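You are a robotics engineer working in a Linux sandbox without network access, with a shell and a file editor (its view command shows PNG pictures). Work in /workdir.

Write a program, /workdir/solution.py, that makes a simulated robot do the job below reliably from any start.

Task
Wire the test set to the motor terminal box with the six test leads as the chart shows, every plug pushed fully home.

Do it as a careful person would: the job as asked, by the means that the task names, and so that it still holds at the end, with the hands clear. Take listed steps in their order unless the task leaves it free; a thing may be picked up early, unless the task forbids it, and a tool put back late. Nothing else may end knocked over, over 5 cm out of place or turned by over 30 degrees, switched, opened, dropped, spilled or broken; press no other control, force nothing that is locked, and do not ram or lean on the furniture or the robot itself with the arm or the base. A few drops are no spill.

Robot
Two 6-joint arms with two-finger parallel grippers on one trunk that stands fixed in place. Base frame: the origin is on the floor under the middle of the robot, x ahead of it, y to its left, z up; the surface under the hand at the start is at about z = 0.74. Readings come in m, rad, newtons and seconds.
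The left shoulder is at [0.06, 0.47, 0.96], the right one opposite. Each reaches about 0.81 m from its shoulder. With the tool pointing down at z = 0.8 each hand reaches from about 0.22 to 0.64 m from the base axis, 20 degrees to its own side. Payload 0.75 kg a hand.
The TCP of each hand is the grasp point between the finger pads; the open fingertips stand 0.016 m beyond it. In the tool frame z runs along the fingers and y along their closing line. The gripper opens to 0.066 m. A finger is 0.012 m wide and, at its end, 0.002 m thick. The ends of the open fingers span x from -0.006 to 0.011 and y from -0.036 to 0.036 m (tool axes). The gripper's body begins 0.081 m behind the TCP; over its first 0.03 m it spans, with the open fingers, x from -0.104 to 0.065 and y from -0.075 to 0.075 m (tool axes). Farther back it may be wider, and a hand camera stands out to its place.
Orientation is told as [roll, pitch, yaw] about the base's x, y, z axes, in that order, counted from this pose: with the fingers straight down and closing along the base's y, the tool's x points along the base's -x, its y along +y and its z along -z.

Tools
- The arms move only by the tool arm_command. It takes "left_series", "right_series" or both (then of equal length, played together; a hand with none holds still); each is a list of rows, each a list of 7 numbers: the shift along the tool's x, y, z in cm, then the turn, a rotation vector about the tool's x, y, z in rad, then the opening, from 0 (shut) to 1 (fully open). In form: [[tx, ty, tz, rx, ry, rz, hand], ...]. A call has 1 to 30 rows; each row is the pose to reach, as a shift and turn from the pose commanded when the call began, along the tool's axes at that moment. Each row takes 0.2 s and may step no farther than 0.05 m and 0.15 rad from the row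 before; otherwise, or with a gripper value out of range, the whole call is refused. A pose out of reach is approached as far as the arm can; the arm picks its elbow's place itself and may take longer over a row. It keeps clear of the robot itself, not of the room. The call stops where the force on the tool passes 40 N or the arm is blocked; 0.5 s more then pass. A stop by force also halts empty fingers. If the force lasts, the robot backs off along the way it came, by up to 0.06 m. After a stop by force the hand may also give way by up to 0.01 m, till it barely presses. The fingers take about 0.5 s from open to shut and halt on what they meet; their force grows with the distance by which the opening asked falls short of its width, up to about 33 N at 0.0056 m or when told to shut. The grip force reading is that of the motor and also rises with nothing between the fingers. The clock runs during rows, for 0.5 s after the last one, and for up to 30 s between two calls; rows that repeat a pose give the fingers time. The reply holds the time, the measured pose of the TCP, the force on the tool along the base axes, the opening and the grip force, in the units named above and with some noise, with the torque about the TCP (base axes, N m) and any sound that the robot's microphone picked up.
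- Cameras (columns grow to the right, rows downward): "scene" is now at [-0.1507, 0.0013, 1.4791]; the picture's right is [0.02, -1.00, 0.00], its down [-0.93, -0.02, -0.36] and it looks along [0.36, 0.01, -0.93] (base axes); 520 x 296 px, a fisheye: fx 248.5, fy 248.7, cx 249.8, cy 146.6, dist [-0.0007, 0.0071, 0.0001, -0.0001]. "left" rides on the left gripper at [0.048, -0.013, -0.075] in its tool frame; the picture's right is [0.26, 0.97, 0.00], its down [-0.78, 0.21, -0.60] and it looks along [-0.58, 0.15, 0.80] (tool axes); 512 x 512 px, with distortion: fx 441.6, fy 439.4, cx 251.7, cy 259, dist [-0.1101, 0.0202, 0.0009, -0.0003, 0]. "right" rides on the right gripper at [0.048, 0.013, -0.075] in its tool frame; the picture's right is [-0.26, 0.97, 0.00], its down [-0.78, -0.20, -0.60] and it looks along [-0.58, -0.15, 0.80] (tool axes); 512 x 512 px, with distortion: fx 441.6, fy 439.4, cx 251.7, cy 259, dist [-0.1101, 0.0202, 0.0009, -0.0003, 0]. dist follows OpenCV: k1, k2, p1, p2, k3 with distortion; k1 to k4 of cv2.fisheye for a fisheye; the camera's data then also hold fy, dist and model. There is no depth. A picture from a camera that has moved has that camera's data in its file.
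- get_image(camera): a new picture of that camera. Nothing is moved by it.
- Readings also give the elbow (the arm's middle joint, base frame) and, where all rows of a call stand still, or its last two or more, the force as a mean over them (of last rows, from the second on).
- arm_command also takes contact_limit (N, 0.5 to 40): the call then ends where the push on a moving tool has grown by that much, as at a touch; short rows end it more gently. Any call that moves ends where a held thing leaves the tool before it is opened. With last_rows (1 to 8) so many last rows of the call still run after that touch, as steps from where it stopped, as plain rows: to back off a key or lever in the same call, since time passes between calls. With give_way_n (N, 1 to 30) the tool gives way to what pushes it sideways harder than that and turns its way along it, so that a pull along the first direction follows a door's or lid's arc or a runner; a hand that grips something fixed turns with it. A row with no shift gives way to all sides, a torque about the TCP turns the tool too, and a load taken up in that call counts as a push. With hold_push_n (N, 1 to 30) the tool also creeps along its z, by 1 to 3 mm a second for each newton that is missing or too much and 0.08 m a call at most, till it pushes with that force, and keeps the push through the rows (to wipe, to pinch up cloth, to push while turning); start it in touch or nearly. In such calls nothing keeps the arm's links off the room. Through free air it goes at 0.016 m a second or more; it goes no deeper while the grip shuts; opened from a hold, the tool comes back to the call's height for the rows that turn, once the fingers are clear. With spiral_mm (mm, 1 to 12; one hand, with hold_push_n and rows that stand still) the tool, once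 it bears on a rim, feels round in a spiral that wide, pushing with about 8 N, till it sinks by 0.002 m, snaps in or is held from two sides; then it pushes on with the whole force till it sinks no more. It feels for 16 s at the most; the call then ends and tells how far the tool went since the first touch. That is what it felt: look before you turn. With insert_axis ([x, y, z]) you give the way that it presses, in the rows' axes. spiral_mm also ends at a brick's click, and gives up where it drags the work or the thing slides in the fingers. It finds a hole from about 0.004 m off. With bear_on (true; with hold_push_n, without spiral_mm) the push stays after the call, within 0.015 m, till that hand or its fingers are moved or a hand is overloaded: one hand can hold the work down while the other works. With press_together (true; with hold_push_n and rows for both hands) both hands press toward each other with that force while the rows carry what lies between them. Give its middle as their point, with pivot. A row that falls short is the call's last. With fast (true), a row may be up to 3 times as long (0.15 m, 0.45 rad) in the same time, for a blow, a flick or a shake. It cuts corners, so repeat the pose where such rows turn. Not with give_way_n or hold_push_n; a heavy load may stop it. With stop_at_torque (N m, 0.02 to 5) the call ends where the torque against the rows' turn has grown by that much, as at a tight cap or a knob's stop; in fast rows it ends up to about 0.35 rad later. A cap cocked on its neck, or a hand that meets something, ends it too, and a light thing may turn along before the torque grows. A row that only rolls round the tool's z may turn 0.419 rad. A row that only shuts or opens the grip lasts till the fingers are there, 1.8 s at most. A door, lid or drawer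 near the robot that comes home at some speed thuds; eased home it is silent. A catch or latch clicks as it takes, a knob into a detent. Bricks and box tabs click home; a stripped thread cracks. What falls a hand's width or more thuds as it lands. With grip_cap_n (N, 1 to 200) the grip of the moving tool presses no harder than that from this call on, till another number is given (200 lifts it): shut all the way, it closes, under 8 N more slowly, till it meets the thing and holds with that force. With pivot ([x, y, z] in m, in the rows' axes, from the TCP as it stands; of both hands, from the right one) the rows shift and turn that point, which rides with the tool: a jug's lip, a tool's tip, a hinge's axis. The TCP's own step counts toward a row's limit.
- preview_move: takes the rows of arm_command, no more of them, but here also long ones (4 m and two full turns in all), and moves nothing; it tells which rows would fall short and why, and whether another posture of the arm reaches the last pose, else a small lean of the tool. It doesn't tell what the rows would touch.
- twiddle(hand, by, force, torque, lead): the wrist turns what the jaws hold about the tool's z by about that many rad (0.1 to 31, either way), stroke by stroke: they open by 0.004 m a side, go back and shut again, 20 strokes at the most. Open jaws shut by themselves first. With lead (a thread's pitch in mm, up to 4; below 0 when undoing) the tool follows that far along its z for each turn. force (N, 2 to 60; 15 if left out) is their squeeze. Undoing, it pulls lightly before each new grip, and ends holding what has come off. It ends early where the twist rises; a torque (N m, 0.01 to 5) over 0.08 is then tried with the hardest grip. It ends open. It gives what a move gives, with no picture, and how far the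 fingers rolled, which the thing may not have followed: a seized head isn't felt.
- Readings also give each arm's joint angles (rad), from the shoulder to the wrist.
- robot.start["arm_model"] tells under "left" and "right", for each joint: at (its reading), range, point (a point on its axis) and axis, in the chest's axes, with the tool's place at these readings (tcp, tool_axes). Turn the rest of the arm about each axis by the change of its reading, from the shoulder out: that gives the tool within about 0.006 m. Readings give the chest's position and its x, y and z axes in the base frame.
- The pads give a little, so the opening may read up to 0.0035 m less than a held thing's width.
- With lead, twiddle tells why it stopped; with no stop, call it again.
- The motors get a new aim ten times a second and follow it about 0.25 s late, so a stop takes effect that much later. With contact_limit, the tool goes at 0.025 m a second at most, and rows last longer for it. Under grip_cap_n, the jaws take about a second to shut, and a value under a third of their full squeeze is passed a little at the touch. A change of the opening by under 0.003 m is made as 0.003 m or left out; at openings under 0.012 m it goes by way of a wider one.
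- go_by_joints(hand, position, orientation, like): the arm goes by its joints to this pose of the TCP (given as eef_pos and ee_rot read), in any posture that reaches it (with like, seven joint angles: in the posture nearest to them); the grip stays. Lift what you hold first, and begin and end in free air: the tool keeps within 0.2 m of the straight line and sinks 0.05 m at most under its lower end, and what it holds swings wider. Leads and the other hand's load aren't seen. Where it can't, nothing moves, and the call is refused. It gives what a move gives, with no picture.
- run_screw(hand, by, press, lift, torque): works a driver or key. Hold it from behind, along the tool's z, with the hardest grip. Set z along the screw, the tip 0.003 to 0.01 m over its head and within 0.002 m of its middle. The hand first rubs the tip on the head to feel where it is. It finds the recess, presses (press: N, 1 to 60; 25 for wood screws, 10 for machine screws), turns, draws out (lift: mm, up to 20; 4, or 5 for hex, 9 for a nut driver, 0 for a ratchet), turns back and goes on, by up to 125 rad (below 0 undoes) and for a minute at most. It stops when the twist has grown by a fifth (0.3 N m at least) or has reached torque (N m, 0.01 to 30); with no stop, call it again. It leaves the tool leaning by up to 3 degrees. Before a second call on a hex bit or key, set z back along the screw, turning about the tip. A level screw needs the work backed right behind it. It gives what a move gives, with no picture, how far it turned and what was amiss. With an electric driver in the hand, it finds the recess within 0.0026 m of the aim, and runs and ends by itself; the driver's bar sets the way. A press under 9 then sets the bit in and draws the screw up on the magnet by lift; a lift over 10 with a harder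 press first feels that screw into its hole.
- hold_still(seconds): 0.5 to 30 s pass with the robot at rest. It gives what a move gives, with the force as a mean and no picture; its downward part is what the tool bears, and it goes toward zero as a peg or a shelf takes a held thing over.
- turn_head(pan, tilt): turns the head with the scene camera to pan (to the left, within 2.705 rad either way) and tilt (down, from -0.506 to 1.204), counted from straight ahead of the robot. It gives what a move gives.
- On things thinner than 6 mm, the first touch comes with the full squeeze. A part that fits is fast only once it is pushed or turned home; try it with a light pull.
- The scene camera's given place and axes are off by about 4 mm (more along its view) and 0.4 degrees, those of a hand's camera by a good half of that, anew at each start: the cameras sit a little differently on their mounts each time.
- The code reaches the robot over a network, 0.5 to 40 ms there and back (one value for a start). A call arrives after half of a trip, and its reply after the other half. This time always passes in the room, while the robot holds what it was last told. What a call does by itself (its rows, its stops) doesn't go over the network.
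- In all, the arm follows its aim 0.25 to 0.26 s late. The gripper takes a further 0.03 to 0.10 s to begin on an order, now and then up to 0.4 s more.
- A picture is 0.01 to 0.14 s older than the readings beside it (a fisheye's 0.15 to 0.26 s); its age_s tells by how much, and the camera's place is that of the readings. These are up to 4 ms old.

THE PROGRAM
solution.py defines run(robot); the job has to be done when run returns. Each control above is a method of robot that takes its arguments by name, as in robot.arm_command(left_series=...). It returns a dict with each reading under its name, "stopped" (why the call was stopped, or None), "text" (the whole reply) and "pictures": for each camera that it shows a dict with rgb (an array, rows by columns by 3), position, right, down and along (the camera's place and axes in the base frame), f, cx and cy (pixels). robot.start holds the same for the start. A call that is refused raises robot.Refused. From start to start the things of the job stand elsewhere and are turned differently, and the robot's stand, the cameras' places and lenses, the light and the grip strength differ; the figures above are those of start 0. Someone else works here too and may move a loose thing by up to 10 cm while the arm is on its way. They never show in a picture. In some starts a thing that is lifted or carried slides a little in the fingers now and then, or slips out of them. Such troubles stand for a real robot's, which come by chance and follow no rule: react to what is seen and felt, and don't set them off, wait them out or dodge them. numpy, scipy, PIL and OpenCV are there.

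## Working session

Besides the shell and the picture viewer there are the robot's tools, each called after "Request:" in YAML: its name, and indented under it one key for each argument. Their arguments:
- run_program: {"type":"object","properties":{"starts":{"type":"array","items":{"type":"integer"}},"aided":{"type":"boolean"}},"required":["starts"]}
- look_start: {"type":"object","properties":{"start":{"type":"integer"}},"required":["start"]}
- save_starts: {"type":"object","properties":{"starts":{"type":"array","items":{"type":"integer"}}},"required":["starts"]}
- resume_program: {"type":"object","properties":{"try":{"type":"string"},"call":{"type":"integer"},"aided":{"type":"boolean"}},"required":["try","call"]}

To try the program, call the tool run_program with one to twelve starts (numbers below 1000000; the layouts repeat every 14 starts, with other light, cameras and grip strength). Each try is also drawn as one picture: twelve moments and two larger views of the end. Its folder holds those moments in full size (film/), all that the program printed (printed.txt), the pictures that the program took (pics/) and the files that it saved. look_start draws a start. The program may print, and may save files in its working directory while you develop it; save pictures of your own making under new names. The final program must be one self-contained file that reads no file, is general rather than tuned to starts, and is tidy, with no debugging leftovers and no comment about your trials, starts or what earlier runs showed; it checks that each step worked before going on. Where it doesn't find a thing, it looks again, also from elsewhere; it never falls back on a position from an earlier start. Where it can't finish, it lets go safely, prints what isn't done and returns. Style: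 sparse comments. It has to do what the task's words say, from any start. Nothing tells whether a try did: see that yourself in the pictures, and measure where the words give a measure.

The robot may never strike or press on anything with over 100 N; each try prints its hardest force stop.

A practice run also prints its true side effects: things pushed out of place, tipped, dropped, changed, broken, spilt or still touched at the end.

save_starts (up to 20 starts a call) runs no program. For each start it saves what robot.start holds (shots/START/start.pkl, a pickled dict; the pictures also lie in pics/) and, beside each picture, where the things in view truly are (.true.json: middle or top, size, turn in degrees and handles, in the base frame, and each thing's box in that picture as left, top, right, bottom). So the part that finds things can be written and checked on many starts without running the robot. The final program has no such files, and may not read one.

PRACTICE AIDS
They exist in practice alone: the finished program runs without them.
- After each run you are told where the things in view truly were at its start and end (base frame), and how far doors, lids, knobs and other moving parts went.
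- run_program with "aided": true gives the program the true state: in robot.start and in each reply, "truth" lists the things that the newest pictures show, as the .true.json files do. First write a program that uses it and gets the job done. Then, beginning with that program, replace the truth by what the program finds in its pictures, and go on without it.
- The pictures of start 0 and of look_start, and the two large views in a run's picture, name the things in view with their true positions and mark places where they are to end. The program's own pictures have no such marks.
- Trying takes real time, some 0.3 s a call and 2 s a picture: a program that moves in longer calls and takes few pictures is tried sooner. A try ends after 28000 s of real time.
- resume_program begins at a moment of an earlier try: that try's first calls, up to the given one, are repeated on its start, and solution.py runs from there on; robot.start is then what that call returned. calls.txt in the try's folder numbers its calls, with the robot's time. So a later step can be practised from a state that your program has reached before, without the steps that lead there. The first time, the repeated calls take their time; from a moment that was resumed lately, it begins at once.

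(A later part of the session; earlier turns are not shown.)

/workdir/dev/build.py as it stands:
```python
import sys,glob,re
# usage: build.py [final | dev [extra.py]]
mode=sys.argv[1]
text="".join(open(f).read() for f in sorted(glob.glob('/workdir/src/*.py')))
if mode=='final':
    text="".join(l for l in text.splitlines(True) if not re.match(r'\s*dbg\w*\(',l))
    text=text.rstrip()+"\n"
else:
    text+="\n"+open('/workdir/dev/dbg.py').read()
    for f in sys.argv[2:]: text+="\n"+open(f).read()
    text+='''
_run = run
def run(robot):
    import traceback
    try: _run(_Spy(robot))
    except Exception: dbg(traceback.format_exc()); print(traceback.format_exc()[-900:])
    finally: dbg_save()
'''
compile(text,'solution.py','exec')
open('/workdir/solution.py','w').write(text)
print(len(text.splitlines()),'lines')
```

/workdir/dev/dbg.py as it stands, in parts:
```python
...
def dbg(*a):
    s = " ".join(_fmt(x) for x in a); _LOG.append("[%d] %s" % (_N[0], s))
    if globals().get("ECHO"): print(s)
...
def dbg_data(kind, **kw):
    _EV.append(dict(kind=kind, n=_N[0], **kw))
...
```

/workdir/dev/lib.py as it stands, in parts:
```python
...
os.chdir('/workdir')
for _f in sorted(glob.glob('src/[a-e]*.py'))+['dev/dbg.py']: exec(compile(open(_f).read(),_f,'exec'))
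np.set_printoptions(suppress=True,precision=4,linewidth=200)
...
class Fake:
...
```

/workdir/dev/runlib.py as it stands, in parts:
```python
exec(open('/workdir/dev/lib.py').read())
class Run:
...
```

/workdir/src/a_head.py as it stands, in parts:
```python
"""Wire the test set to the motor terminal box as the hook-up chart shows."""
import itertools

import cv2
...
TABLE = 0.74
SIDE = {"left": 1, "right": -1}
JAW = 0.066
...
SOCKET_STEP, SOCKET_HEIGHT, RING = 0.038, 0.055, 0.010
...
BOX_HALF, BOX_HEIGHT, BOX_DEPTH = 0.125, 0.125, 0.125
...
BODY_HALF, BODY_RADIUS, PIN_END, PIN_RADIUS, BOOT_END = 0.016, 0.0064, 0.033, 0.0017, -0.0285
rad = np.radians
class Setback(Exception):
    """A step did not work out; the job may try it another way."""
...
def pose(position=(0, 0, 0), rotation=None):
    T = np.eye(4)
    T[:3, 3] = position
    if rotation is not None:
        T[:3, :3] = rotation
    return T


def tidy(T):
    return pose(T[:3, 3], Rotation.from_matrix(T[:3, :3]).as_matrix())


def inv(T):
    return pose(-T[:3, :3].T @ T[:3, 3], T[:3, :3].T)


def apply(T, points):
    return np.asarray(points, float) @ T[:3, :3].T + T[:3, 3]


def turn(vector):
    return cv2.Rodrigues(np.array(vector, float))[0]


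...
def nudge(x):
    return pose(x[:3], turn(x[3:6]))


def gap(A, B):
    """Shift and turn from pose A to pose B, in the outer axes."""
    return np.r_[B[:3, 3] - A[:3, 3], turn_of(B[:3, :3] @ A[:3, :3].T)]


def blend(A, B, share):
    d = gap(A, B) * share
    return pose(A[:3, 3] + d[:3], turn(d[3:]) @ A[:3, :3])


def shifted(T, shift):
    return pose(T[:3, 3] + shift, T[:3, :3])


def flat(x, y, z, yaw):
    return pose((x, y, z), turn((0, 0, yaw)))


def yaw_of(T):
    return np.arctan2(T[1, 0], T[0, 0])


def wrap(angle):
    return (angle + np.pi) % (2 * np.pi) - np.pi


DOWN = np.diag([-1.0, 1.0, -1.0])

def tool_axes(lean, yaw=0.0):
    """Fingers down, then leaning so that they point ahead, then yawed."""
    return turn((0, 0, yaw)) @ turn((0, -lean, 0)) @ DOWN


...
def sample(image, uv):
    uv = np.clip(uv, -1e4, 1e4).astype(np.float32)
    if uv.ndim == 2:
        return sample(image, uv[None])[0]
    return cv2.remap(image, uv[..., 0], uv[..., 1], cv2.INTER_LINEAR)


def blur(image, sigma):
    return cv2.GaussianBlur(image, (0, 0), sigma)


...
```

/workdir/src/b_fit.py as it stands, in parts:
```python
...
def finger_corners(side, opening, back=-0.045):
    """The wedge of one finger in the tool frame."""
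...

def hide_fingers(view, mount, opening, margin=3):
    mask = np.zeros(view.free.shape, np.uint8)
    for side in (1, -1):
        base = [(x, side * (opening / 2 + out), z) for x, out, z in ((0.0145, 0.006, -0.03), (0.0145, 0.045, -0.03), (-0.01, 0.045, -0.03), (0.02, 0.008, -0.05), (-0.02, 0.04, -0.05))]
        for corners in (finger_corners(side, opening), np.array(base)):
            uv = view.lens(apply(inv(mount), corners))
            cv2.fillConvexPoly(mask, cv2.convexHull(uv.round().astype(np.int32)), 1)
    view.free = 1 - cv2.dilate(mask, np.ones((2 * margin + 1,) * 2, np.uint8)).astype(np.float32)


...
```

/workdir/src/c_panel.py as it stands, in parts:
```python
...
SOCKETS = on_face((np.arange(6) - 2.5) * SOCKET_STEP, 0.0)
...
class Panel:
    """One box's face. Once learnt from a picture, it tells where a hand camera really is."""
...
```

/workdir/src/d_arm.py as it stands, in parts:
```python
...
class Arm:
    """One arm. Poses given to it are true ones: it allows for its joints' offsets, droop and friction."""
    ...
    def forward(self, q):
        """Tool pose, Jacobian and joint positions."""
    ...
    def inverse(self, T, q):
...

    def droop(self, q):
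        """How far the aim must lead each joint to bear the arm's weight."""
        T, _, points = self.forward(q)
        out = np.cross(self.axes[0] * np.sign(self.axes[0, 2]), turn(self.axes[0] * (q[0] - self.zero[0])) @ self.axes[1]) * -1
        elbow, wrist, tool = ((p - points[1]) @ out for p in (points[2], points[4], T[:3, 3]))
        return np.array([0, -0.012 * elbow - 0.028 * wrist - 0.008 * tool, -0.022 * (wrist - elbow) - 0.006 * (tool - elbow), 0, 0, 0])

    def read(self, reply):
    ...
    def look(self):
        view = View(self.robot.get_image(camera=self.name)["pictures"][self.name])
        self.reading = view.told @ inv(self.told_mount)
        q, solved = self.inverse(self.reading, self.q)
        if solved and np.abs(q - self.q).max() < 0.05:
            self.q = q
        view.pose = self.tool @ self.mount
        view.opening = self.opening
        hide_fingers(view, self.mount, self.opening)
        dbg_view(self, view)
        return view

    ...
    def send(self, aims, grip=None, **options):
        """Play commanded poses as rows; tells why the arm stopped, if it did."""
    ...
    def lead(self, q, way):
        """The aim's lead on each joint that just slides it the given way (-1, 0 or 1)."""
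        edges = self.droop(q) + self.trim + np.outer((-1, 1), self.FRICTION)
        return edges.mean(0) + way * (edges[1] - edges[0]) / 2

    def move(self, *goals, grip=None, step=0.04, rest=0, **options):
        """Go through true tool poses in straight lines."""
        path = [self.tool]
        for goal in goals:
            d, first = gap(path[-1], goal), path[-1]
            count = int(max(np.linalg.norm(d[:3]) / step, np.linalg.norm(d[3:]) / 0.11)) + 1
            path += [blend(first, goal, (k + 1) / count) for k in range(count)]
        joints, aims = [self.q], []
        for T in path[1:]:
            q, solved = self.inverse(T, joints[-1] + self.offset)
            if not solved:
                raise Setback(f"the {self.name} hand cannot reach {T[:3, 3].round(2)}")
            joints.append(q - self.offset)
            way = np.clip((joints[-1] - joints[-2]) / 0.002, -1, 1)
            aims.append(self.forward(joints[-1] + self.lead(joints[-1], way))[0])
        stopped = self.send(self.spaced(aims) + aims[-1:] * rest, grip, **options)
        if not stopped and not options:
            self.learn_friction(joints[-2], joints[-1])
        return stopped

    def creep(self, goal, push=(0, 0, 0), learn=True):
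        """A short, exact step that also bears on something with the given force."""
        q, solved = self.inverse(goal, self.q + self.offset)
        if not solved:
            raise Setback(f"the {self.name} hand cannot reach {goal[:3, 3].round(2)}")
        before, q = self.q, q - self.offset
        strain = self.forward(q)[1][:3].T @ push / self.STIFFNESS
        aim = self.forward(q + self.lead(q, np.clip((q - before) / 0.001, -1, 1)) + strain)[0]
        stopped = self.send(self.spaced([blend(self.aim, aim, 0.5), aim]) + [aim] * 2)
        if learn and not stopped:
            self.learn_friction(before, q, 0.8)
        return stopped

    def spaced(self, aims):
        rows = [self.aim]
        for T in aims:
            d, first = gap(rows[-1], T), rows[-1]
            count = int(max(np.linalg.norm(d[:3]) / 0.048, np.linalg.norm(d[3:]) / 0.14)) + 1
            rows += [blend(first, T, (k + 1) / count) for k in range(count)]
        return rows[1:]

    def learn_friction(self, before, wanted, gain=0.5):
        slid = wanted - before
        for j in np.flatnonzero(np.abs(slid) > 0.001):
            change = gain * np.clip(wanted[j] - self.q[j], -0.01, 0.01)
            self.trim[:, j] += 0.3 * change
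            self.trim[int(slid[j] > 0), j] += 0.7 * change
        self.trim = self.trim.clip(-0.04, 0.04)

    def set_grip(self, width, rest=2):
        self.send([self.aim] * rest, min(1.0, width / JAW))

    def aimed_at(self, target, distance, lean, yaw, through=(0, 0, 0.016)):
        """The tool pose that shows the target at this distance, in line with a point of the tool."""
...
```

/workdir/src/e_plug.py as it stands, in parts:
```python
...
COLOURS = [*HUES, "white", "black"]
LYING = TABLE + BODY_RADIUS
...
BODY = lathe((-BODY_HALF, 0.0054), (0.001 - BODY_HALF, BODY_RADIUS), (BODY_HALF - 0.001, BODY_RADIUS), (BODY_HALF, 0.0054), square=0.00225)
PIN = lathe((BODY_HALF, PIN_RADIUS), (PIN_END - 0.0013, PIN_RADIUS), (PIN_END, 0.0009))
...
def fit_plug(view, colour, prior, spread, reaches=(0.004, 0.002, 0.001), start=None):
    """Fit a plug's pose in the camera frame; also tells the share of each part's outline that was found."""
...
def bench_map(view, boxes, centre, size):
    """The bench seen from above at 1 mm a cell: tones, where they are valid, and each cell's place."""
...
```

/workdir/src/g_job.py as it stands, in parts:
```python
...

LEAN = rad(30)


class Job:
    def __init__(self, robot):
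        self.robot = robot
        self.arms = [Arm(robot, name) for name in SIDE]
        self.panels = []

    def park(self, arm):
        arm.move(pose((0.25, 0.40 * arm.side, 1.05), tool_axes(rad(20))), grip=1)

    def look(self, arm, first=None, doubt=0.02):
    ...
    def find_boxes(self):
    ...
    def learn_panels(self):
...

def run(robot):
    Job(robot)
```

View /workdir/dev/v.png

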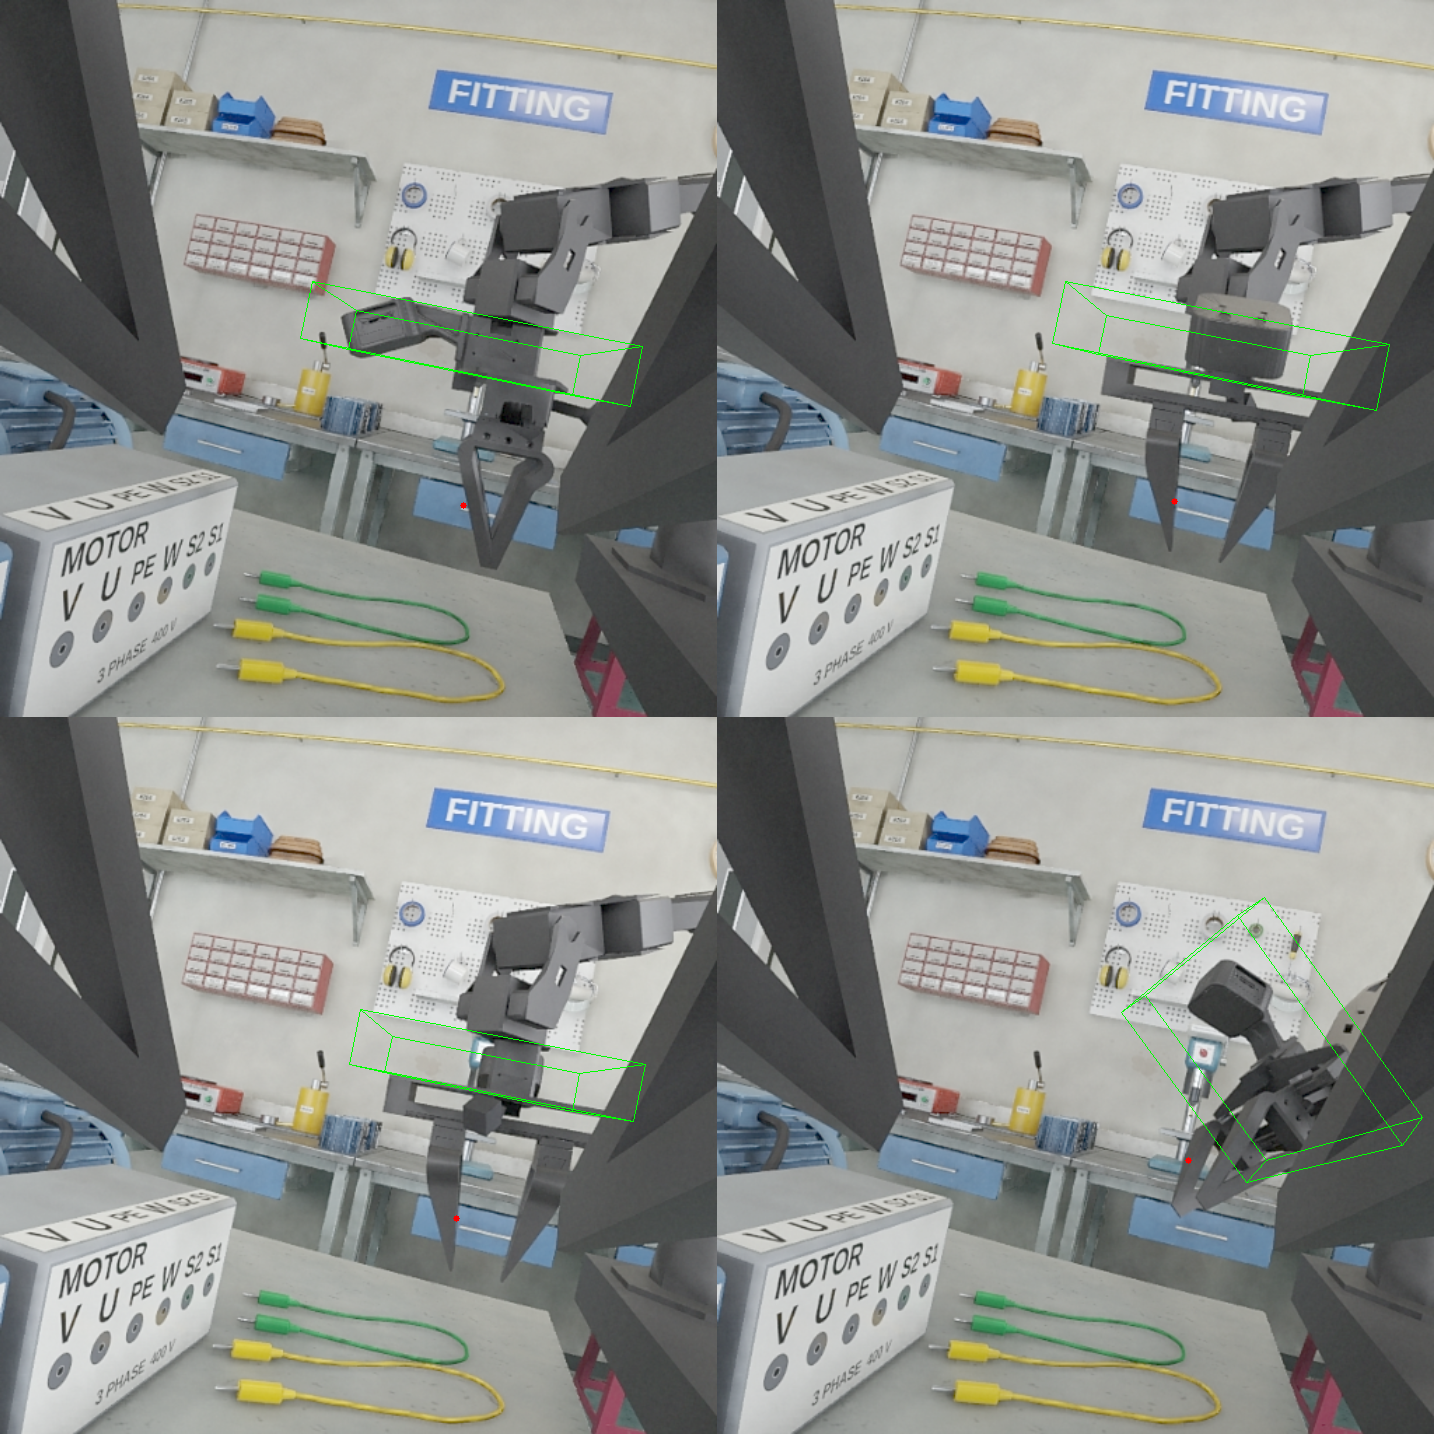

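```bash
cd /workdir; python - <<'EOF'
s=open('src/d_arm.py').read()
s=s.replace('''    def droop(self, q):''','''    def posture(self, T, elbow=0.6):
        """Joint angles for a tool pose, if it is within easy reach and clear of the wrist's dead point."""
        wrist = apply(T @ inv(self.home), self.points[4]) - self.points[1]
        longest = np.linalg.norm(np.diff(self.points[[1, 2, 4]], axis=0), axis=1).sum()
        if np.linalg.norm(wrist) > longest:
            return None
        swing = -self.side * np.arctan2(wrist[1], wrist[0])
        heading = self.side * np.arctan2(-T[0, 1], T[1, 1])
        for roll in (0, 2 * np.pi):
            twist = wrap(swing + heading)
            q, solved = self.inverse(T, (swing, 0.3, 1.6, 0, 1.0, twist - roll * np.sign(twist)))
            inside = (q > self.limits[:, 0] + 0.08).all() and (q < self.limits[:, 1] - 0.08).all()
            if solved and inside and q[2] > elbow and abs(q[3]) < 1.6 and q[4] > 0.22:
                return q
        return None

    def droop(self, q):''')
old=s[s.index('    def move(self'):s.index('    def creep(self')]
new='''    def route(self, goals, step=0.04):
        """True joint angles along straight lines through these tool poses, or None."""
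        path = [self.q + self.offset]
        for goal in goals:
            first, last = path[-1], self.posture(goal, 0.35)
            start = self.forward(first)[0]
            if last is None:
                last, solved = self.inverse(goal, first)
                if not solved or np.abs(last - first).max() > 0.8:
                    return None
            count = int(max(np.linalg.norm(goal[:3, 3] - start[:3, 3]) / step, np.abs(last - first).max() / 0.15)) + 1
            for share in np.arange(1, count + 1) / count:
                seed = first + share * (last - first)
                q, solved = self.inverse(pose(blend(start, goal, share)[:3, 3], self.forward(seed)[0][:3, :3]), seed)
                path.append(q if solved and np.abs(q - seed).max() < 0.8 else seed)
        return path

    def move(self, *goals, grip=None, step=0.04, rest=2, learn=True):
        path = self.route(goals, step)
        if path is None:
            raise Setback(f"the {self.name} hand cannot reach {goals[-1][:3, 3].round(2)}")
        joints = np.array(path) - self.offset
        aims = [self.forward(q + self.lead(q, np.clip((q - before) / 0.002, -1, 1)))[0] for before, q in zip(joints, joints[1:])]
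        if self.send(self.spaced(aims) + aims[-1:] * rest, grip):
            raise Setback(f"the {self.name} hand met something")
        if learn:
            self.learn_friction(joints[-2], joints[-1])

'''
s=s.replace(old,new)
s=s.replace('''        view.opening = self.opening
        hide_fingers(view, self.mount, self.opening)''','''        hide_fingers(view, self.mount, self.opening)''')
open('src/d_arm.py','w').write(s)

s=open('src/b_fit.py').read()
s=s.replace('''def hide_fingers(view, mount, opening, margin=3):
    mask = np.zeros(view.free.shape, np.uint8)
    for side in (1, -1):''','''def hide_fingers(view, mount, opening, margin=3, sides=(1, -1)):
    mask = np.zeros(view.free.shape, np.uint8)
    for side in sides:''')
open('src/b_fit.py','w').write(s)

s=open('src/a_head.py').read()
s=s.replace('''def tool_axes(lean, yaw=0.0):
    """Fingers down, then leaning so that they point ahead, then yawed."""
    return turn((0, 0, yaw)) @ turn((0, -lean, 0)) @ DOWN''','''def tool_axes(lean, yaw=0.0, roll=0.0):
    """Fingers down, then leaning so that they point ahead, then rolled and yawed."""
    return turn((0, 0, yaw)) @ turn((roll, 0, 0)) @ turn((0, -lean, 0)) @ DOWN''')
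s=s.replace("import itertools\n","import copy\nimport itertools\n")
open('src/a_head.py','w').write(s)
EOF
cat > src/f_room.py <<'EOF'
# ---------------------------------------------------------------- clearances and grips

def block(*spans):
    return np.array(list(itertools.product(*(np.linspace(a, b, int(abs(b - a) / 0.018) + 2) for a, b in spans))))


HAND = np.vstack([block((-0.018, 0.018), (-0.07, 0.07), (-0.066, -0.09)),
                  block((-0.104, -0.05), (-0.025, 0.025), (-0.083, -0.125)),
                  block((0.036, 0.065), (-0.03, 0.03), (-0.062, -0.095)),
                  block((-0.03, 0.03), (-0.04, 0.04), (-0.1, -0.22))])
PAD = np.array([0.0017, 0, 0.012])
NARROW = 0.024


def finger_points(opening):
    return np.vstack([finger_corners(side, opening, -0.03) for side in (1, -1)]
                     + [block((-0.024, 0.03), (side * opening / 2, side * (opening / 2 + 0.024)), (-0.04, -0.064)) for side in (1, -1)])


def box_distance(boxes, points):
    least = np.inf
    for box in boxes:
        inside = apply(inv(box), points) - (BOX_DEPTH / 2, 0, BOX_HEIGHT / 2 - SOCKET_HEIGHT)
        beyond = np.abs(inside) - (BOX_DEPTH / 2, BOX_HALF, BOX_HEIGHT / 2)
        distance = np.linalg.norm(beyond.clip(0), axis=1) + beyond.max(1).clip(max=0)
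        least = min(least, distance.min(), BOX_DEPTH / 2 + 0.05 - inside[:, 0].max())
    return least


def clearance(boxes, tool, fingers):
    """How far the hand keeps from the boxes and what stands behind them, and its body from the bench."""
    body = apply(tool, HAND)
    return min(box_distance(boxes, np.vstack([body, apply(tool, fingers)])), body[:, 2].min() - TABLE - 0.01)


def grip_on_bench(lean, backwards=False, roll=0.0):
    """The tool in the frame of a lying plug, with the lower fingertip on the bench."""
    R = tool_axes(lean, np.pi * backwards, roll)
    tips = np.vstack([finger_corners(side, NARROW)[:4] for side in (1, -1)])
    height = -(tips @ R.T)[:, 2].min() - BODY_RADIUS
    pad = R @ PAD
    return pose((-pad[0], -pad[1] + (height + pad[2]) * R[1, 2] / R[2, 2], height), R)


def level(T):
    return flat(*T[:3, 3], yaw_of(T))


def backed(tool, distance):
    return tool @ pose((0, 0, -distance))


def cable_needed(plug, other):
    ends = [apply(T, [(BOOT_END, 0, 0), (BOOT_END - 0.025, 0, 0)]) for T in (plug, other)]
    return 0.05 + np.linalg.norm(ends[0][1] - ends[1][1])


def clutter_map(view, boxes, centre, size):
    """A function that tells how much lies on the bench around given places (1 where unseen)."""
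    image, valid, grid = bench_map(view, boxes, centre, size)
    levels = (image * 60 + 128).clip(0, 255).astype(np.uint8)
    odd = np.abs(levels.astype(np.float32) - cv2.medianBlur(levels, 31)).max(2) / 60
    clutter = blur(np.where(valid, ((odd - 0.1) / 0.15).clip(0, 1), 0.3).astype(np.float32), 2)
    return lambda points: sample(clutter - 0.3, (points[:, 1::-1] - grid[0, 0, 1::-1]) / 0.001) + 0.3


EOF
python - <<'EOF'
s=open('/workdir/src/g_job.py').read()
head=s[:s.index('def run(robot):')].rstrip()+"\n"
head=head.replace('''LEAN = rad(30)


class Job:
    def __init__(self, robot):
        self.robot = robot
        self.arms = [Arm(robot, name) for name in SIDE]
        self.panels = []

    def park(self, arm):
        arm.move(pose((0.25, 0.40 * arm.side, 1.05), tool_axes(rad(20))), grip=1)
''','''CABLE = 0.39
CARRY = TABLE + 0.10


class Job:
    def __init__(self, robot):
        self.robot = robot
        self.arms = [Arm(robot, name) for name in SIDE]
        self.panels = []
        self.chart = {}
        self.loose = {colour: [] for colour in COLOURS}
        self.wired = set()
        self.busy = None
        self.held = None
        self.colour = None

    # ------------------------------------------------------------ getting about

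    @property
    def boxes(self):
        return [panel.pose for panel in self.panels]

    def park(self, arm):
        goal = pose((0.25, 0.40 * arm.side, 1.05), tool_axes(rad(20)))
        if arm.tool[2, 3] < CARRY + 0.05:
            self.travel(arm, shifted(goal, (0.03, -0.08 * arm.side, -0.07)))
        arm.move(goal, grip=1)
        if self.busy is arm:
            self.busy = None

    def travel(self, arm, goal, grip=None):
        """Go up, across and down to a pose, clear of the boxes and of the plugs in them."""
        if self.busy not in (None, arm):
            self.park(self.busy)
        self.busy, start = arm, arm.tool
        fingers = finger_points(max(arm.opening, (grip or 0) * JAW))
        if self.held is not None:
            fingers = np.vstack([fingers, apply(self.held, PIN[-16::4])])
        least = min(0.012, *(clearance(self.boxes, T, fingers) - 0.002 for T in (start, goal)))
        for height, back in ((CARRY, 0), (CARRY, 0.03), (CARRY + 0.03, 0.06), (CARRY + 0.07, 0), (CARRY + 0.07, 0.08), (CARRY + 0.13, 0.05)):
            over = [shifted(T, (-back, 0, max(0, height - T[2, 3]))) for T in (start, goal)]
            stops = [T for T, end in zip(over, (start, goal)) if not np.allclose(T, end)] + [goal]
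            path = arm.route(stops, 0.02)
            if path and min(clearance(self.boxes, arm.forward(q)[0], fingers) for q in path) >= least:
                return arm.move(*stops, grip=grip, step=0.04 if self.held is None else 0.025)
        raise Setback(f"no clear way to {goal[:3, 3].round(2)}")

    def usable(self, arm, tool, opening=NARROW, margin=0.005, elbow=0.65):
        return clearance(self.boxes, tool, finger_points(opening)) > margin and arm.posture(tool, elbow) is not None
''')
head=head.replace(", rest=2)",")")
head+='''
    # ------------------------------------------------------------ finding plugs

    def inspect(self, spot, distance, swing=0.0, arm=None):
        """Look down on a place of the bench."""
        target = np.array([*spot[:2], LYING])
        near = arm or self.arms[int(target[1] < (0 if self.busy is None else -0.05 * self.busy.side))]
        for arm, lean, more in itertools.product([near] + self.arms, (0, 10, -10, 20), (0, 0.05, 0.1)):
            tool = arm.aimed_at(target, distance + more, rad(lean), swing - rad(15) * arm.side, (0.004, 0, 0.016))
            if self.usable(arm, tool, JAW, 0.015, 0.55):
                self.travel(arm, tool, grip=1)
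                return self.look(arm)
        raise Setback(f"no view of {target.round(2)}")

    def note_plugs(self, view, spot, size, only=None):
        found = find_plugs(view, self.boxes, spot, size, only)
        for colour in COLOURS if only is None else [only]:
            fresh = [T for name, T, _ in found if name == colour]
            older = [T for T in self.loose[colour] if all(np.linalg.norm(T[:2, 3] - new[:2, 3]) > 0.03 for new in fresh)]
            self.loose[colour] = (fresh + older)[:len(self.open_sockets(colour))]
        dbg("plugs", [(name, (T[:3, 3] * 1e3).round().tolist(), round(np.degrees(yaw_of(T))), round(q, 2)) for name, T, q in found])
        return [T for name, T, _ in found]

    def sweep(self, only=None, near=0.0):
        """Go over the bench; when one colour is sought, till a plug of it shows."""
        rounds = ((0.44, 0.33, 0), (0.36, 0.26, 0.5), (0.52, 0.26, -0.3))
        for x, distance, swing in rounds[:3 if only else 1]:
            places = np.arange(0.525, -0.6, -0.15) if swing == 0 else np.arange(0.6, -0.61, -0.12)
            for y in sorted(places, key=lambda y: abs(y - near)) if only else places:
                try:
                    view = self.inspect((x, y), distance, swing * np.sign(y))
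                except Setback:
                    continue
                if self.note_plugs(view, (x, y), 0.4, only) and only:
                    return
        if only:
            raise Setback(f"a {only} plug was not found")

    def locate(self, colour):
        """Fresh poses of the loose plugs of this lead that can be seen."""
        guesses, self.loose[colour] = self.loose[colour], []
        for guess, (distance, swing) in itertools.product(guesses, ((0.22, 0), (0.3, 0.5))):
            missing = len(self.loose[colour]) < len(guesses)
            if missing and all(np.linalg.norm(guess[:2, 3] - T[:2, 3]) > 0.03 for T in self.loose[colour]):
                spot = np.mean([T[:2, 3] for T in guesses if np.linalg.norm(T[:2, 3] - guess[:2, 3]) < 0.1], 0)
                self.note_plugs(self.inspect(spot, distance, swing * np.sign(spot[1])), spot, 0.3, colour)
        if not self.loose[colour]:
            self.sweep(colour, guesses[0][1, 3] if guesses else 0.0)
        return list(self.loose[colour])

    # ------------------------------------------------------------ choosing what to do

    def open_sockets(self, colour):
        return [socket for socket in self.chart[colour] if socket not in self.wired]

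    def seat(self, socket, depth=PIN_END - BODY_HALF):
        """The pose of a plug whose pin is this deep in a socket."""
        return self.panels[socket[0]].pose @ pose(SOCKETS[socket[1]] + (depth - PIN_END, 0, 0))

    def socket_roll(self, arm, socket, grip):
        """The least roll about the pin with which this arm serves a socket, or None."""
        for roll, elbow in itertools.chain(itertools.product((0, 8, 16), [0.9]), itertools.product((16, 22), [0.7])):
            rolled = nudge([0, 0, 0, -rad(roll) * arm.side, 0, 0]) @ grip
            if all(self.usable(arm, self.seat(socket, depth) @ rolled, 0.013, 0.001, elbow) for depth in (0.018, -0.035)):
                return -rad(roll) * arm.side
        return None

    def can_take(self, arm, plug, grip, spare=0.0):
        tool = level(plug) @ grip
        return self.usable(arm, tool, elbow=0.62 + spare) and self.usable(arm, backed(tool, 0.04), elbow=0.5)

    def direct_way(self, plug, socket, spare=0.0):
        """An arm and a grip that bring this plug straight to the socket."""
        for lean in (30, 24, 18, 35, 13):
            grip = grip_on_bench(rad(lean))
            for arm in sorted(self.arms, key=lambda arm: -arm.side * self.seat(socket)[1, 3]):
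                if self.can_take(arm, plug, grip, spare) and self.socket_roll(arm, socket, grip) is not None:
                    return arm, grip
        return None

    def handover_places(self, colour, socket):
        """Free places on the bench from which the socket can be served, the best first."""
        centre = np.array([0.37, np.clip(self.seat(socket)[1, 3], -0.02, 0.02)])
        clutter = clutter_map(self.inspect(centre, 0.3), self.boxes, centre, 0.4)
        footprint = block((-0.035, 0.035), (-0.02, 0.02), (0, 0))
        anchors = [self.seat(other) for other in self.chart[colour] if other in self.wired]
        places = []
        for x, y, yaw in itertools.product(np.arange(0.31, 0.44, 0.015), np.arange(-0.09, 0.091, 0.015), rad([0, -15, 15])):
            T = flat(x, y, LYING, yaw)
            strain = max([0] + [cable_needed(T, anchor) - CABLE + 0.05 for anchor in anchors])
            cost = 3 * clutter(apply(T, footprint)).mean() + 30 * strain + 2 * abs(x - 0.36) + abs(y) + 0.1 * abs(yaw)
            places.append((cost, T))
        return [T for _, T in sorted(places, key=lambda place: place[0])]

    def hand_over(self, colour, plug, socket):
        """Lay a plug down where the arm that serves the socket can take it."""
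        grips = [grip_on_bench(rad(lean), backwards, rad(roll)) for roll in (0, 15, -15, 28, -28) for backwards in (False, True)
                 for lean in (20, 10, 30, 0, 40)]
        takers = [(arm, grip) for grip in grips for arm in sorted(self.arms, key=lambda arm: -arm.side * plug[1, 3])
                  if self.can_take(arm, plug, grip)][:6]
        if not takers:
            raise Setback(f"the {colour} plug is out of reach")
        places = self.handover_places(colour, socket)
        options = ((arm, grip, place) for share in (places[:40], places[40:]) for arm, grip in takers for place in share
                   if self.can_take(arm, place, grip) and self.direct_way(place, socket, 0.2))
        arm, grip = takers[0]
        nearer = ((arm, grip, place) for place in (flat(0.38, y * arm.side, LYING, 0) for y in (0.1, 0.16, 0.22))
                  if self.can_take(arm, place, grip))
        choice = next(itertools.chain(options, nearer), None)
        if choice is None:
            raise Setback(f"no place to lay the {colour} plug")
        arm, grip, place = choice
        self.pick(arm, colour, plug, grip)
        self.put_down(arm, place)

    def advance(self, colour):
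        """Bring one plug of this lead a step further."""
        plugs, sockets = sorted(self.locate(colour), key=lambda T: -T[1, 3]), self.open_sockets(colour)
        pairs = list(zip(plugs, sockets)) if len(plugs) == len(sockets) else []
        pairs.sort(key=lambda pair: -abs(pair[0][1, 3]))
        pairs += sorted(itertools.product(plugs, sockets), key=lambda pair: abs(pair[0][1, 3] - self.seat(pair[1])[1, 3]))
        for plug, socket in pairs:
            way = self.direct_way(plug, socket)
            if way:
                dbg("== direct", colour, plug[:3, 3], socket, way[0].name)
                self.pick(way[0], colour, plug, way[1])
                return self.plug_in(way[0], socket)
        dbg("== hand over", colour, pairs[0][0][:3, 3], pairs[0][1])
        self.hand_over(colour, *pairs[0])

    # ------------------------------------------------------------ taking and laying down

    def pick(self, arm, colour, plug, grip):
        known = plug
        self.travel(arm, backed(level(plug) @ grip, 0.04), grip=NARROW / JAW)
        for height in (0.04, 0.04, 0.018, None):
            view = self.look(arm)
            seen = refit_lying(view, self.boxes, colour, plug)
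            if seen is None:
                raise Setback(f"the {colour} plug is not where it was")
            moved, plug = np.linalg.norm(seen[:2, 3] - plug[:2, 3]), seen
            dbg("hover", plug[:3, 3] * 1e3, np.degrees(yaw_of(plug)), moved)
            tool = level(plug) @ grip
            if moved > 0.01 and not self.can_take(arm, plug, grip, -0.1):
                raise Setback(f"the {colour} plug has moved")
            lined_up = np.linalg.norm((inv(tool) @ arm.tool)[:2, 3]) < 0.003
            if lined_up and -(inv(tool) @ arm.tool)[2, 3] < 0.025 or height is None:
                break
            arm.move(backed(tool, 0.018 if moved < 0.01 else height), step=0.015)
        arm.move(shifted(tool, (0, 0, -0.0025)), step=0.008, learn=False)
        short = gap(tool, arm.tool)[:3]
        dbg("landed", short * 1e3)
        if short[2] > 0.006:
            arm.move(backed(tool, 0.04))
            raise Setback(f"the fingers did not get down beside the {colour} plug")
        arm.set_grip(0, 3)
        if not 0.009 < arm.opening < 0.0138:
            arm.set_grip(NARROW)
            arm.move(backed(tool, 0.04))
            raise Setback(f"the fingers did not close on the {colour} plug alone")
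        self.colour, self.held = colour, inv(grip)
        self.loose[colour] = [T for T in self.loose[colour] if T is not known]
        arm.move(backed(tool, 0.015), backed(tool, 0.05), step=0.012)
        self.watch(arm, search=True)

    def watch(self, arm, panel=None, doubt=0.02, search=False):
        """See how the plug sits in the fingers; tells its pose in the room."""
        view = self.look(arm, panel, doubt)
        held = fit_held(view, arm.mount, arm.opening, self.colour, self.held, search) if arm.opening > 0.008 else None
        if held is None:
            raise Setback(f"the {self.colour} plug is no longer seen in the fingers")
        self.held = held
        if panel is not None and view.anchor is not panel:
            raise Setback("the panel is hidden")
        return view.pose @ arm_frame(arm) @ held

    def put_down(self, arm, place):
        tool = place @ inv(self.held)
        self.travel(arm, shifted(tool, (0, 0, 0.025)))
        self.look(arm)
        tips = np.vstack([finger_corners(side, arm.opening)[:4] for side in (1, -1)])
        sink = apply(tool, np.vstack([tips, apply(self.held, BODY)]))[:, 2].min() - TABLE
        arm.move(shifted(tool, (0, 0, -sink - 0.001)), step=0.008, learn=False)
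        arm.set_grip(NARROW)
        self.loose[self.colour].insert(0, place)
        self.held = None
        arm.move(backed(arm.tool, 0.05), step=0.015)

    # ------------------------------------------------------------ plugging in

    def plug_in(self, arm, socket):
        panel, hole = self.panels[socket[0]], self.seat(socket, 0) @ pose((PIN_END, 0, 0))
        axis = hole[:3, 0]

        def lined_up(depth):
            grip = tidy(turn_upright(self.held))
            roll = self.socket_roll(arm, socket, grip)
            if roll is None:
                raise Setback(f"the {self.colour} plug sits askew in the fingers")
            return self.seat(socket, depth) @ nudge([0, 0, 0, roll, 0, 0]) @ grip

        def tip():
            return apply(inv(hole) @ self.watch(arm, panel, 0.004), (PIN_END, 0, 0))

        def tip_at(R, place):
            return pose(apply(hole, place) - R @ apply(self.held, (PIN_END, 0, 0)), R)

        self.travel(arm, shifted(lined_up(-0.045), (0, 0, 0.012)))
        self.watch(arm, panel)
        for attempt in range(5):
            arm.move(lined_up(-0.028), step=0.012)
            self.watch(arm, panel)
            R, at = lined_up(0)[:3, :3], None
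            for depth in (-0.021, -0.015, -0.010, -0.006, -0.003, -0.001):
                arm.creep(tip_at(R, (depth, 0, 0)))
                at = tip()
                dbg("tip", depth, at * 1e3)
            for feel in range(7):
                off = np.array([0, at[1], at[2]])
                miss = np.linalg.norm(off)
                if at[0] > 0.0035 or miss > 0.004:
                    break
                beyond = -off / max(miss, 1e-6) * min(miss, 0.0004 * feel)
                arm.creep(tip_at(R, (at[0] + 0.002, 0, 0) + beyond), 1.5 * axis + hole[:3, :3] @ beyond * 800, learn=False)
                at = tip()
                dbg("feel", feel, at * 1e3, arm.force)
            if at[0] > 0.0035 and np.linalg.norm(at[1:]) < 0.0025:
                break
        else:
            raise Setback(f"the {self.colour} plug did not find its socket")
        self.push_home(arm, socket, at[0])
        self.let_go_at(arm, socket)

    def push_home(self, arm, socket, depth):
        axis, full = self.seat(socket)[:3, 0], PIN_END - BODY_HALF
        for force in (6, 11, 16, 20, 23, 26, 28, 30):
            arm.creep(shifted(arm.tool, axis * np.clip(full - depth, 0, 0.003)), axis * force, learn=False)
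            plug = self.watch(arm, self.panels[socket[0]], 0.004)
            before, depth = depth, apply(inv(self.seat(socket, 0)) @ plug, (0, 0, 0))[0]
            dbg("push", force, depth * 1e3, arm.force)
            if depth > full - 0.0012 and depth - before < 0.0004:
                break
        arm.creep(arm.tool, learn=False)

    def let_go_at(self, arm, socket):
        arm.set_grip(NARROW)
        colour, self.held = self.colour, None
        arm.move(backed(arm.tool, 0.03), step=0.012)
        depth = seated_depth(self.look(arm, self.panels[socket[0]]), colour, self.seat(socket))
        dbg("== seated", colour, socket, depth)
        arm.move(backed(arm.tool, 0.025))
        if depth is None:
            self.loose[colour].insert(0, level(shifted(self.seat(socket), (-0.02, 0, 0))))
            raise Setback(f"the {colour} plug did not stay in its socket")
        self.wired.add(socket)

    def recover(self):
        """Lay down what is held and get the hand up."""
        arm = self.busy
        if arm is None:
            return
        if self.held is not None:
            here = arm.tool @ self.held
            place = flat(min(here[0, 3], self.boxes[0][0, 3] - 0.14), here[1, 3], LYING, yaw_of(here))
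            arm.move(shifted(arm.tool, -0.025 * here[:3, 0] + (0, 0, 0.005)), step=0.012)
            self.put_down(arm, place)

    def wire(self):
        self.find_boxes()
        self.learn_panels()
        self.chart = {"red": [(0, 0), (1, 1)], "yellow": [(0, 1), (1, 0)], "blue": [(0, 2), (1, 3)], "green": [(0, 3), (1, 2)], "white": [(0, 4), (1, 5)], "black": [(0, 5), (1, 4)]}
        self.sweep()
        middle = np.mean([box[1, 3] for box in self.boxes])
        order = sorted(COLOURS, key=lambda colour: min([abs(T[1, 3] - middle / 2) for T in self.loose[colour]] + [1]))
        for colour in order:
            for _ in range(7):
                if not self.open_sockets(colour):
                    break
                try:
                    self.advance(colour)
                except Setback as setback:
                    dbg("!! setback", setback)
                    self.recover()
        for arm in self.arms:
            self.park(arm)
        dbg("== wired", len(self.wired))


def arm_frame(arm):
    return inv(arm.mount)


def turn_upright(held):
    """The tool in the plug's frame, with the plug's roll in the fingers taken out."""
    grip = inv(held)
    return nudge([0, 0, 0, -np.arctan2(grip[2, 1], grip[1, 1]), 0, 0]) @ grip


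def run(robot):
    Job(robot).wire()
'''
open('/workdir/src/g_job.py','w').write(head)
s=open('/workdir/src/e_plug.py').read().rstrip()+'''


def refit_lying(view, boxes, colour, guess):
    """A closer fit of a lying plug; it is sought round about if it has moved."""
    prior = inv(view.pose) @ flat(*guess[:3, 3], yaw_of(guess))
    T, hits, shown = fit_plug(view, colour, prior, np.array([0.006, 0.006, 0.003, 0.03, 0.04, 0.2]), (0.005, 0.003, 0.0015, 0.0007))
    dbg("refit", hits, shown)
    dbg_data("fit", T=T, colour=colour, prior=prior, what="lying")
    if hits[0] > 0.6 and shown[0] > 0.4:
        return view.pose @ T
    found = [T for _, T, _ in find_plugs(view, boxes, guess[:2, 3], 0.2, colour)]
    return min(found, key=lambda T: np.linalg.norm(T[:2, 3] - guess[:2, 3]), default=None)


def fit_held(view, mount, opening, colour, held, search):
    """The plug's pose in the tool frame, or None."""
    view = copy.copy(view)
    hide_fingers(view, mount, opening, 2, [np.sign(mount[1, 3])])
    prior = inv(mount) @ held
    T, hits, shown = fit_plug(view, colour, prior, np.array([0.003, 0.001, 0.002, 0.03, 0.08, 0.03]), (0.003, 0.0015, 0.0007) if search else (0.0015, 0.0007))
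    dbg("held", gap(held, mount @ T) * 1e3, hits, shown)
    dbg_data("fit", T=T, colour=colour, prior=prior, what="held")
    return mount @ T if hits[0] > 0.4 else None


def seated_depth(view, colour, seat):
    """How deep the pin is in its socket, or None if no such plug is there."""
    prior = inv(view.pose) @ seat
    T, hits, shown = fit_plug(view, colour, prior, np.array([0.005, 0.0003, 0.0003, 0.3, 0.02, 0.02]), (0.004, 0.002, 0.001, 0.0007))
    dbg("seat", gap(np.eye(4), inv(prior) @ T) * 1e3, hits, shown)
    dbg_data("fit", T=T, colour=colour, prior=prior, what="seat")
    return PIN_END - BODY_HALF + (inv(prior) @ T)[0, 3] if hits[0] > 0.4 else None


'''
open('/workdir/src/e_plug.py','w').write(s)
s=open('/workdir/dev/lib.py').read().replace("src/[a-e]*.py","src/*.py")
open('/workdir/dev/lib.py','w').write(s)
EOF
cat > dev/aid.py <<'EOF'
# practice aid: black plugs on the bench come from the truth
_find_plugs, _refit = find_plugs, refit_lying
_JOB=[None]
_init=Job.__init__
def _i(s,r): _init(s,r); _JOB[0]=s
Job.__init__=_i
def _true(colour):
    out=[]
    for t in _JOB[0].robot.truth or []:
        if t['name']==colour+' plug' and t['centre'][2]<0.76:
            out.append(flat(t['centre'][0]+0.003,t['centre'][1],LYING,rad(t['yaw']+90))@pose((-0.0085,0,0)))
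    return out
def find_plugs(view,boxes,centre,size,only=None):
    F=[f for f in _find_plugs(view,boxes,centre,size,only) if f[0]!='black']
    if only in (None,'black'): F+=[('black',T,1.0) for T in _true('black')]
    return F
def refit_lying(view,boxes,colour,guess):
    T=_refit(view,boxes,colour,guess)
    if colour=='black': return min(_true('black'),key=lambda T:np.linalg.norm(T[:2,3]-guess[:2,3]),default=None)
    return T
EOF
python - <<'EOF'
exec(open('/workdir/dev/lib.py').read())
import time
J=Job(Fake(0)); J.panels=[Panel(flat(0.536,0.135,0.795,0)),Panel(flat(0.536,-0.133,0.795,0))]
for lean in (0,15,30): print(grip_on_bench(rad(lean))[:3,3], grip_on_bench(rad(lean),False,0.4)[:3,3])
t=time.time()
for sh in (0,0.05,0.12):
  J.panels=[Panel(flat(0.536,0.135+sh,0.795,0)),Panel(flat(0.536,-0.133+sh,0.795,0))]
  for a in J.arms: print(sh,a.name,[(lambda r:None if r is None else round(np.degrees(r)))(J.socket_roll(a,(p,k),grip_on_bench(rad(30)))) for p in (0,1) for k in range(6)])
print(time.time()-t)
a=J.arms[0]
J.panels=[Panel(flat(0.536,0.135,0.795,0)),Panel(flat(0.536,-0.133,0.795,0))]
for yaw in (-40,0,40):
  print('yaw',yaw)
  for x in (0.55,0.49,0.43,0.37,0.31): print(x,' '.join(''.join(str(l//10) if J.can_take(a,flat(x,y,LYING,rad(yaw)),grip_on_bench(rad(l))) else '.' for l in (30,24,13,0)) for y in np.arange(0.6,-0.15,-0.05)))
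EOF
```

```text
[0.0017 0.     0.0101] [ 0.0017 -0.0059  0.0139]
[-0.0015  0.      0.0113] [-0.0015 -0.0064  0.0151]
[-0.0045 -0.      0.0113] [-0.0045 -0.0064  0.0151]
0 left [0, 0, 0, 0, 0, 0, -16, None, None, None, None, None]
0 right [None, None, None, None, None, 16, 0, 0, 0, 0, 0, 0]
0.05 left [0, 0, 0, 0, 0, 0, -8, -16, -22, None, None, None]
0.05 right [None, None, None, None, None, None, 16, 8, 0, 0, 0, 0]
0.12 left [0, 0, 0, 0, 0, 0, 0, 0, -8, -16, None, None]
0.12 right [None, None, None, None, None, None, None, 16, 16, 0, 0, 0]
0.1829671859741211
yaw -40
0.55 3210 3210 3210 3210 3210 321. 3... .... .... .... .... .... .... .... ....
0.49 3210 3210 3210 3210 3210 321. .2.. .... .... .... 3... 3... 32.. 3... ....
0.43 3210 3210 3210 3210 .210 ..10 ..10 ..10 ..10 .210 .210 3210 321. 32.. ....
0.37 3210 3210 3210 .210 ..10 ..10 ..10 ..10 ..10 ..10 .210 3210 3210 321. 32..
0.31 3210 3210 .210 ...0 ...0 ...0 ...0 ..10 ..10 ..10 .210 3210 3210 3210 321.
yaw 0
0.55 3210 .210 .210 .210 .210 .210 .... .... .... .... .... .... .... .... ....
0.49 .210 ..10 ..10 ..10 ..10 .210 3210 32.. 32.. 32.. 32.. 32.. 32.. .... ....
0.43 ..10 ..10 ..10 ..10 ..10 ..10 .210 321. 321. 321. 321. 321. 321. .... ....
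0.37 ..10 ...0 ...0 ...0 ...0 ..10 .210 3210 3210 3210 3210 3210 3210 321. ....
0.31 ...0 ...0 ...0 ...0 ...0 ...0 .210 3210 3210 3210 3210 3210 3210 3210 ....
yaw 40
0.55 3210 3210 3210 3210 3210 ..10 .... .... .... .... .... .... .... .... ....
0.49 3210 3210 3210 3210 3210 3210 32.. 3... 3... 3... 3... .... .... .... ....
0.43 ..10 .210 3210 3210 3210 3210 3210 3210 3210 3210 3210 3210 .... .... ....
0.37 ..10 ..10 .210 3210 3210 3210 3210 3210 3210 3210 3210 3210 .210 .... ....
0.31 ...0 ...0 ...0 .210 3210 3210 3210 3210 3210 3210 3210 3210 3210 ...0 ....
```

```bash
cd /workdir; python dev/build.py dev dev/aid.py
```

```text
1336 lines
```

Request:
run_program:
  starts: [0]
  aided: true

```text
start 0: the program ran to its end; ended at 132 s after 110 calls; force stops 1, the hardest at 44 N; side effects: hook black lead b is still touched; picture: runs/009_start0/film.png
truly, at the start (base frame, m): blue test lead middle [0.419, 0.464, 0.743]; blue plug middle [0.51, 0.356, 0.746], turned -126.0 degrees; white test lead middle [0.389, 0.308, 0.743]; white plug middle [0.515, 0.254, 0.746], turned -128.0 degrees; white plug middle [0.474, 0.2, 0.746], turned -127.0 degrees; red test lead middle [0.358, 0.106, 0.743]; red plug middle [0.498, 0.088, 0.746], turned -111.0 degrees; red plug middle [0.474, 0.025, 0.746], turned -111.0 degrees; black test lead middle [0.294, -0.044, 0.743]; black plug middle [0.43, -0.025, 0.746], turned -96.0 degrees; black plug middle [0.423, -0.092, 0.746], turned -96.0 degrees; yellow test lead middle [0.36, -0.27, 0.743]; yellow plug middle [0.468, -0.179, 0.746], turned -64.0 degrees; yellow plug middle [0.498, -0.24, 0.746], turned -64.0 degrees; green test lead middle [0.387, -0.379, 0.743]; green plug middle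 [0.503, -0.306, 0.746], turned -72.0 degrees
truly, at the end (base frame, m): blue test lead middle [0.419, 0.464, 0.743]; white test lead middle [0.389, 0.308, 0.743]; white plug middle [0.515, 0.254, 0.746], turned -128.0 degrees; white plug middle [0.474, 0.2, 0.746], turned -127.0 degrees; red test lead middle [0.358, 0.106, 0.743]; red plug middle [0.498, 0.088, 0.746], turned -111.0 degrees; red plug middle [0.474, 0.025, 0.746], turned -111.0 degrees; black test lead middle [0.361, -0.15, 0.756]; black plug middle [0.432, -0.021, 0.746], turned -55.0 degrees; black plug middle [0.523, -0.192, 0.796], turned -89.0 degrees; yellow test lead middle [0.361, -0.27, 0.743]; yellow plug middle [0.498, -0.24, 0.746], turned -64.0 degrees; green test lead middle [0.387, -0.379, 0.743]
me
    plug = self.watch(arm, self.panels[socket[0]], 0.004)
  File "solution.py", line 1146, in watch
    raise Setback("the panel is hidden")
<run_path>.Setback: the panel is hidden

During handling of the above exception, another exception occurred:

Traceback (most recent call last):
  File "solution.py", line 1334, in run
    try: _run(_Spy(robot))
         ~~~~^^^^^^^^^^^^^
  File "solution.py", line 1272, in run
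    Job(robot).wire()
    ~~~~~~~~~~~~~~~^^
  File "solution.py", line 1255, in wire
    self.recover()
    ~~~~~~~~~~~~^^
  File "solution.py", line 1237, in recover
    arm.move(shifted(arm.tool, -0.025 * here[:3, 0] + (0, 0, 0.005)), step=0.012)
    ~~~~~~~~^^^^^^^^^^^^^^^^^^^^^^^^^^^^^^^^^^^^^^^^^^^^^^^^^^^^^^^^^^^^^^^^^^^^^
  File "solution.py", line 565, in move
    raise Setback(f"the {self.name} hand met something")
<run_path>.Setback: the right hand met something
```

```bash
cd /workdir; grep "==\|!!\|Error" runs/009_start0/log.txt | cut -c1-200
```

```text
[39] == direct black [ 0.4175 -0.0911  0.7464] (1, 4) right
[63] !! setback the panel is hidden
[71] == direct black [ 0.3995 -0.1951  0.7464] (1, 4) right
[109] !! setback the panel is hidden
```

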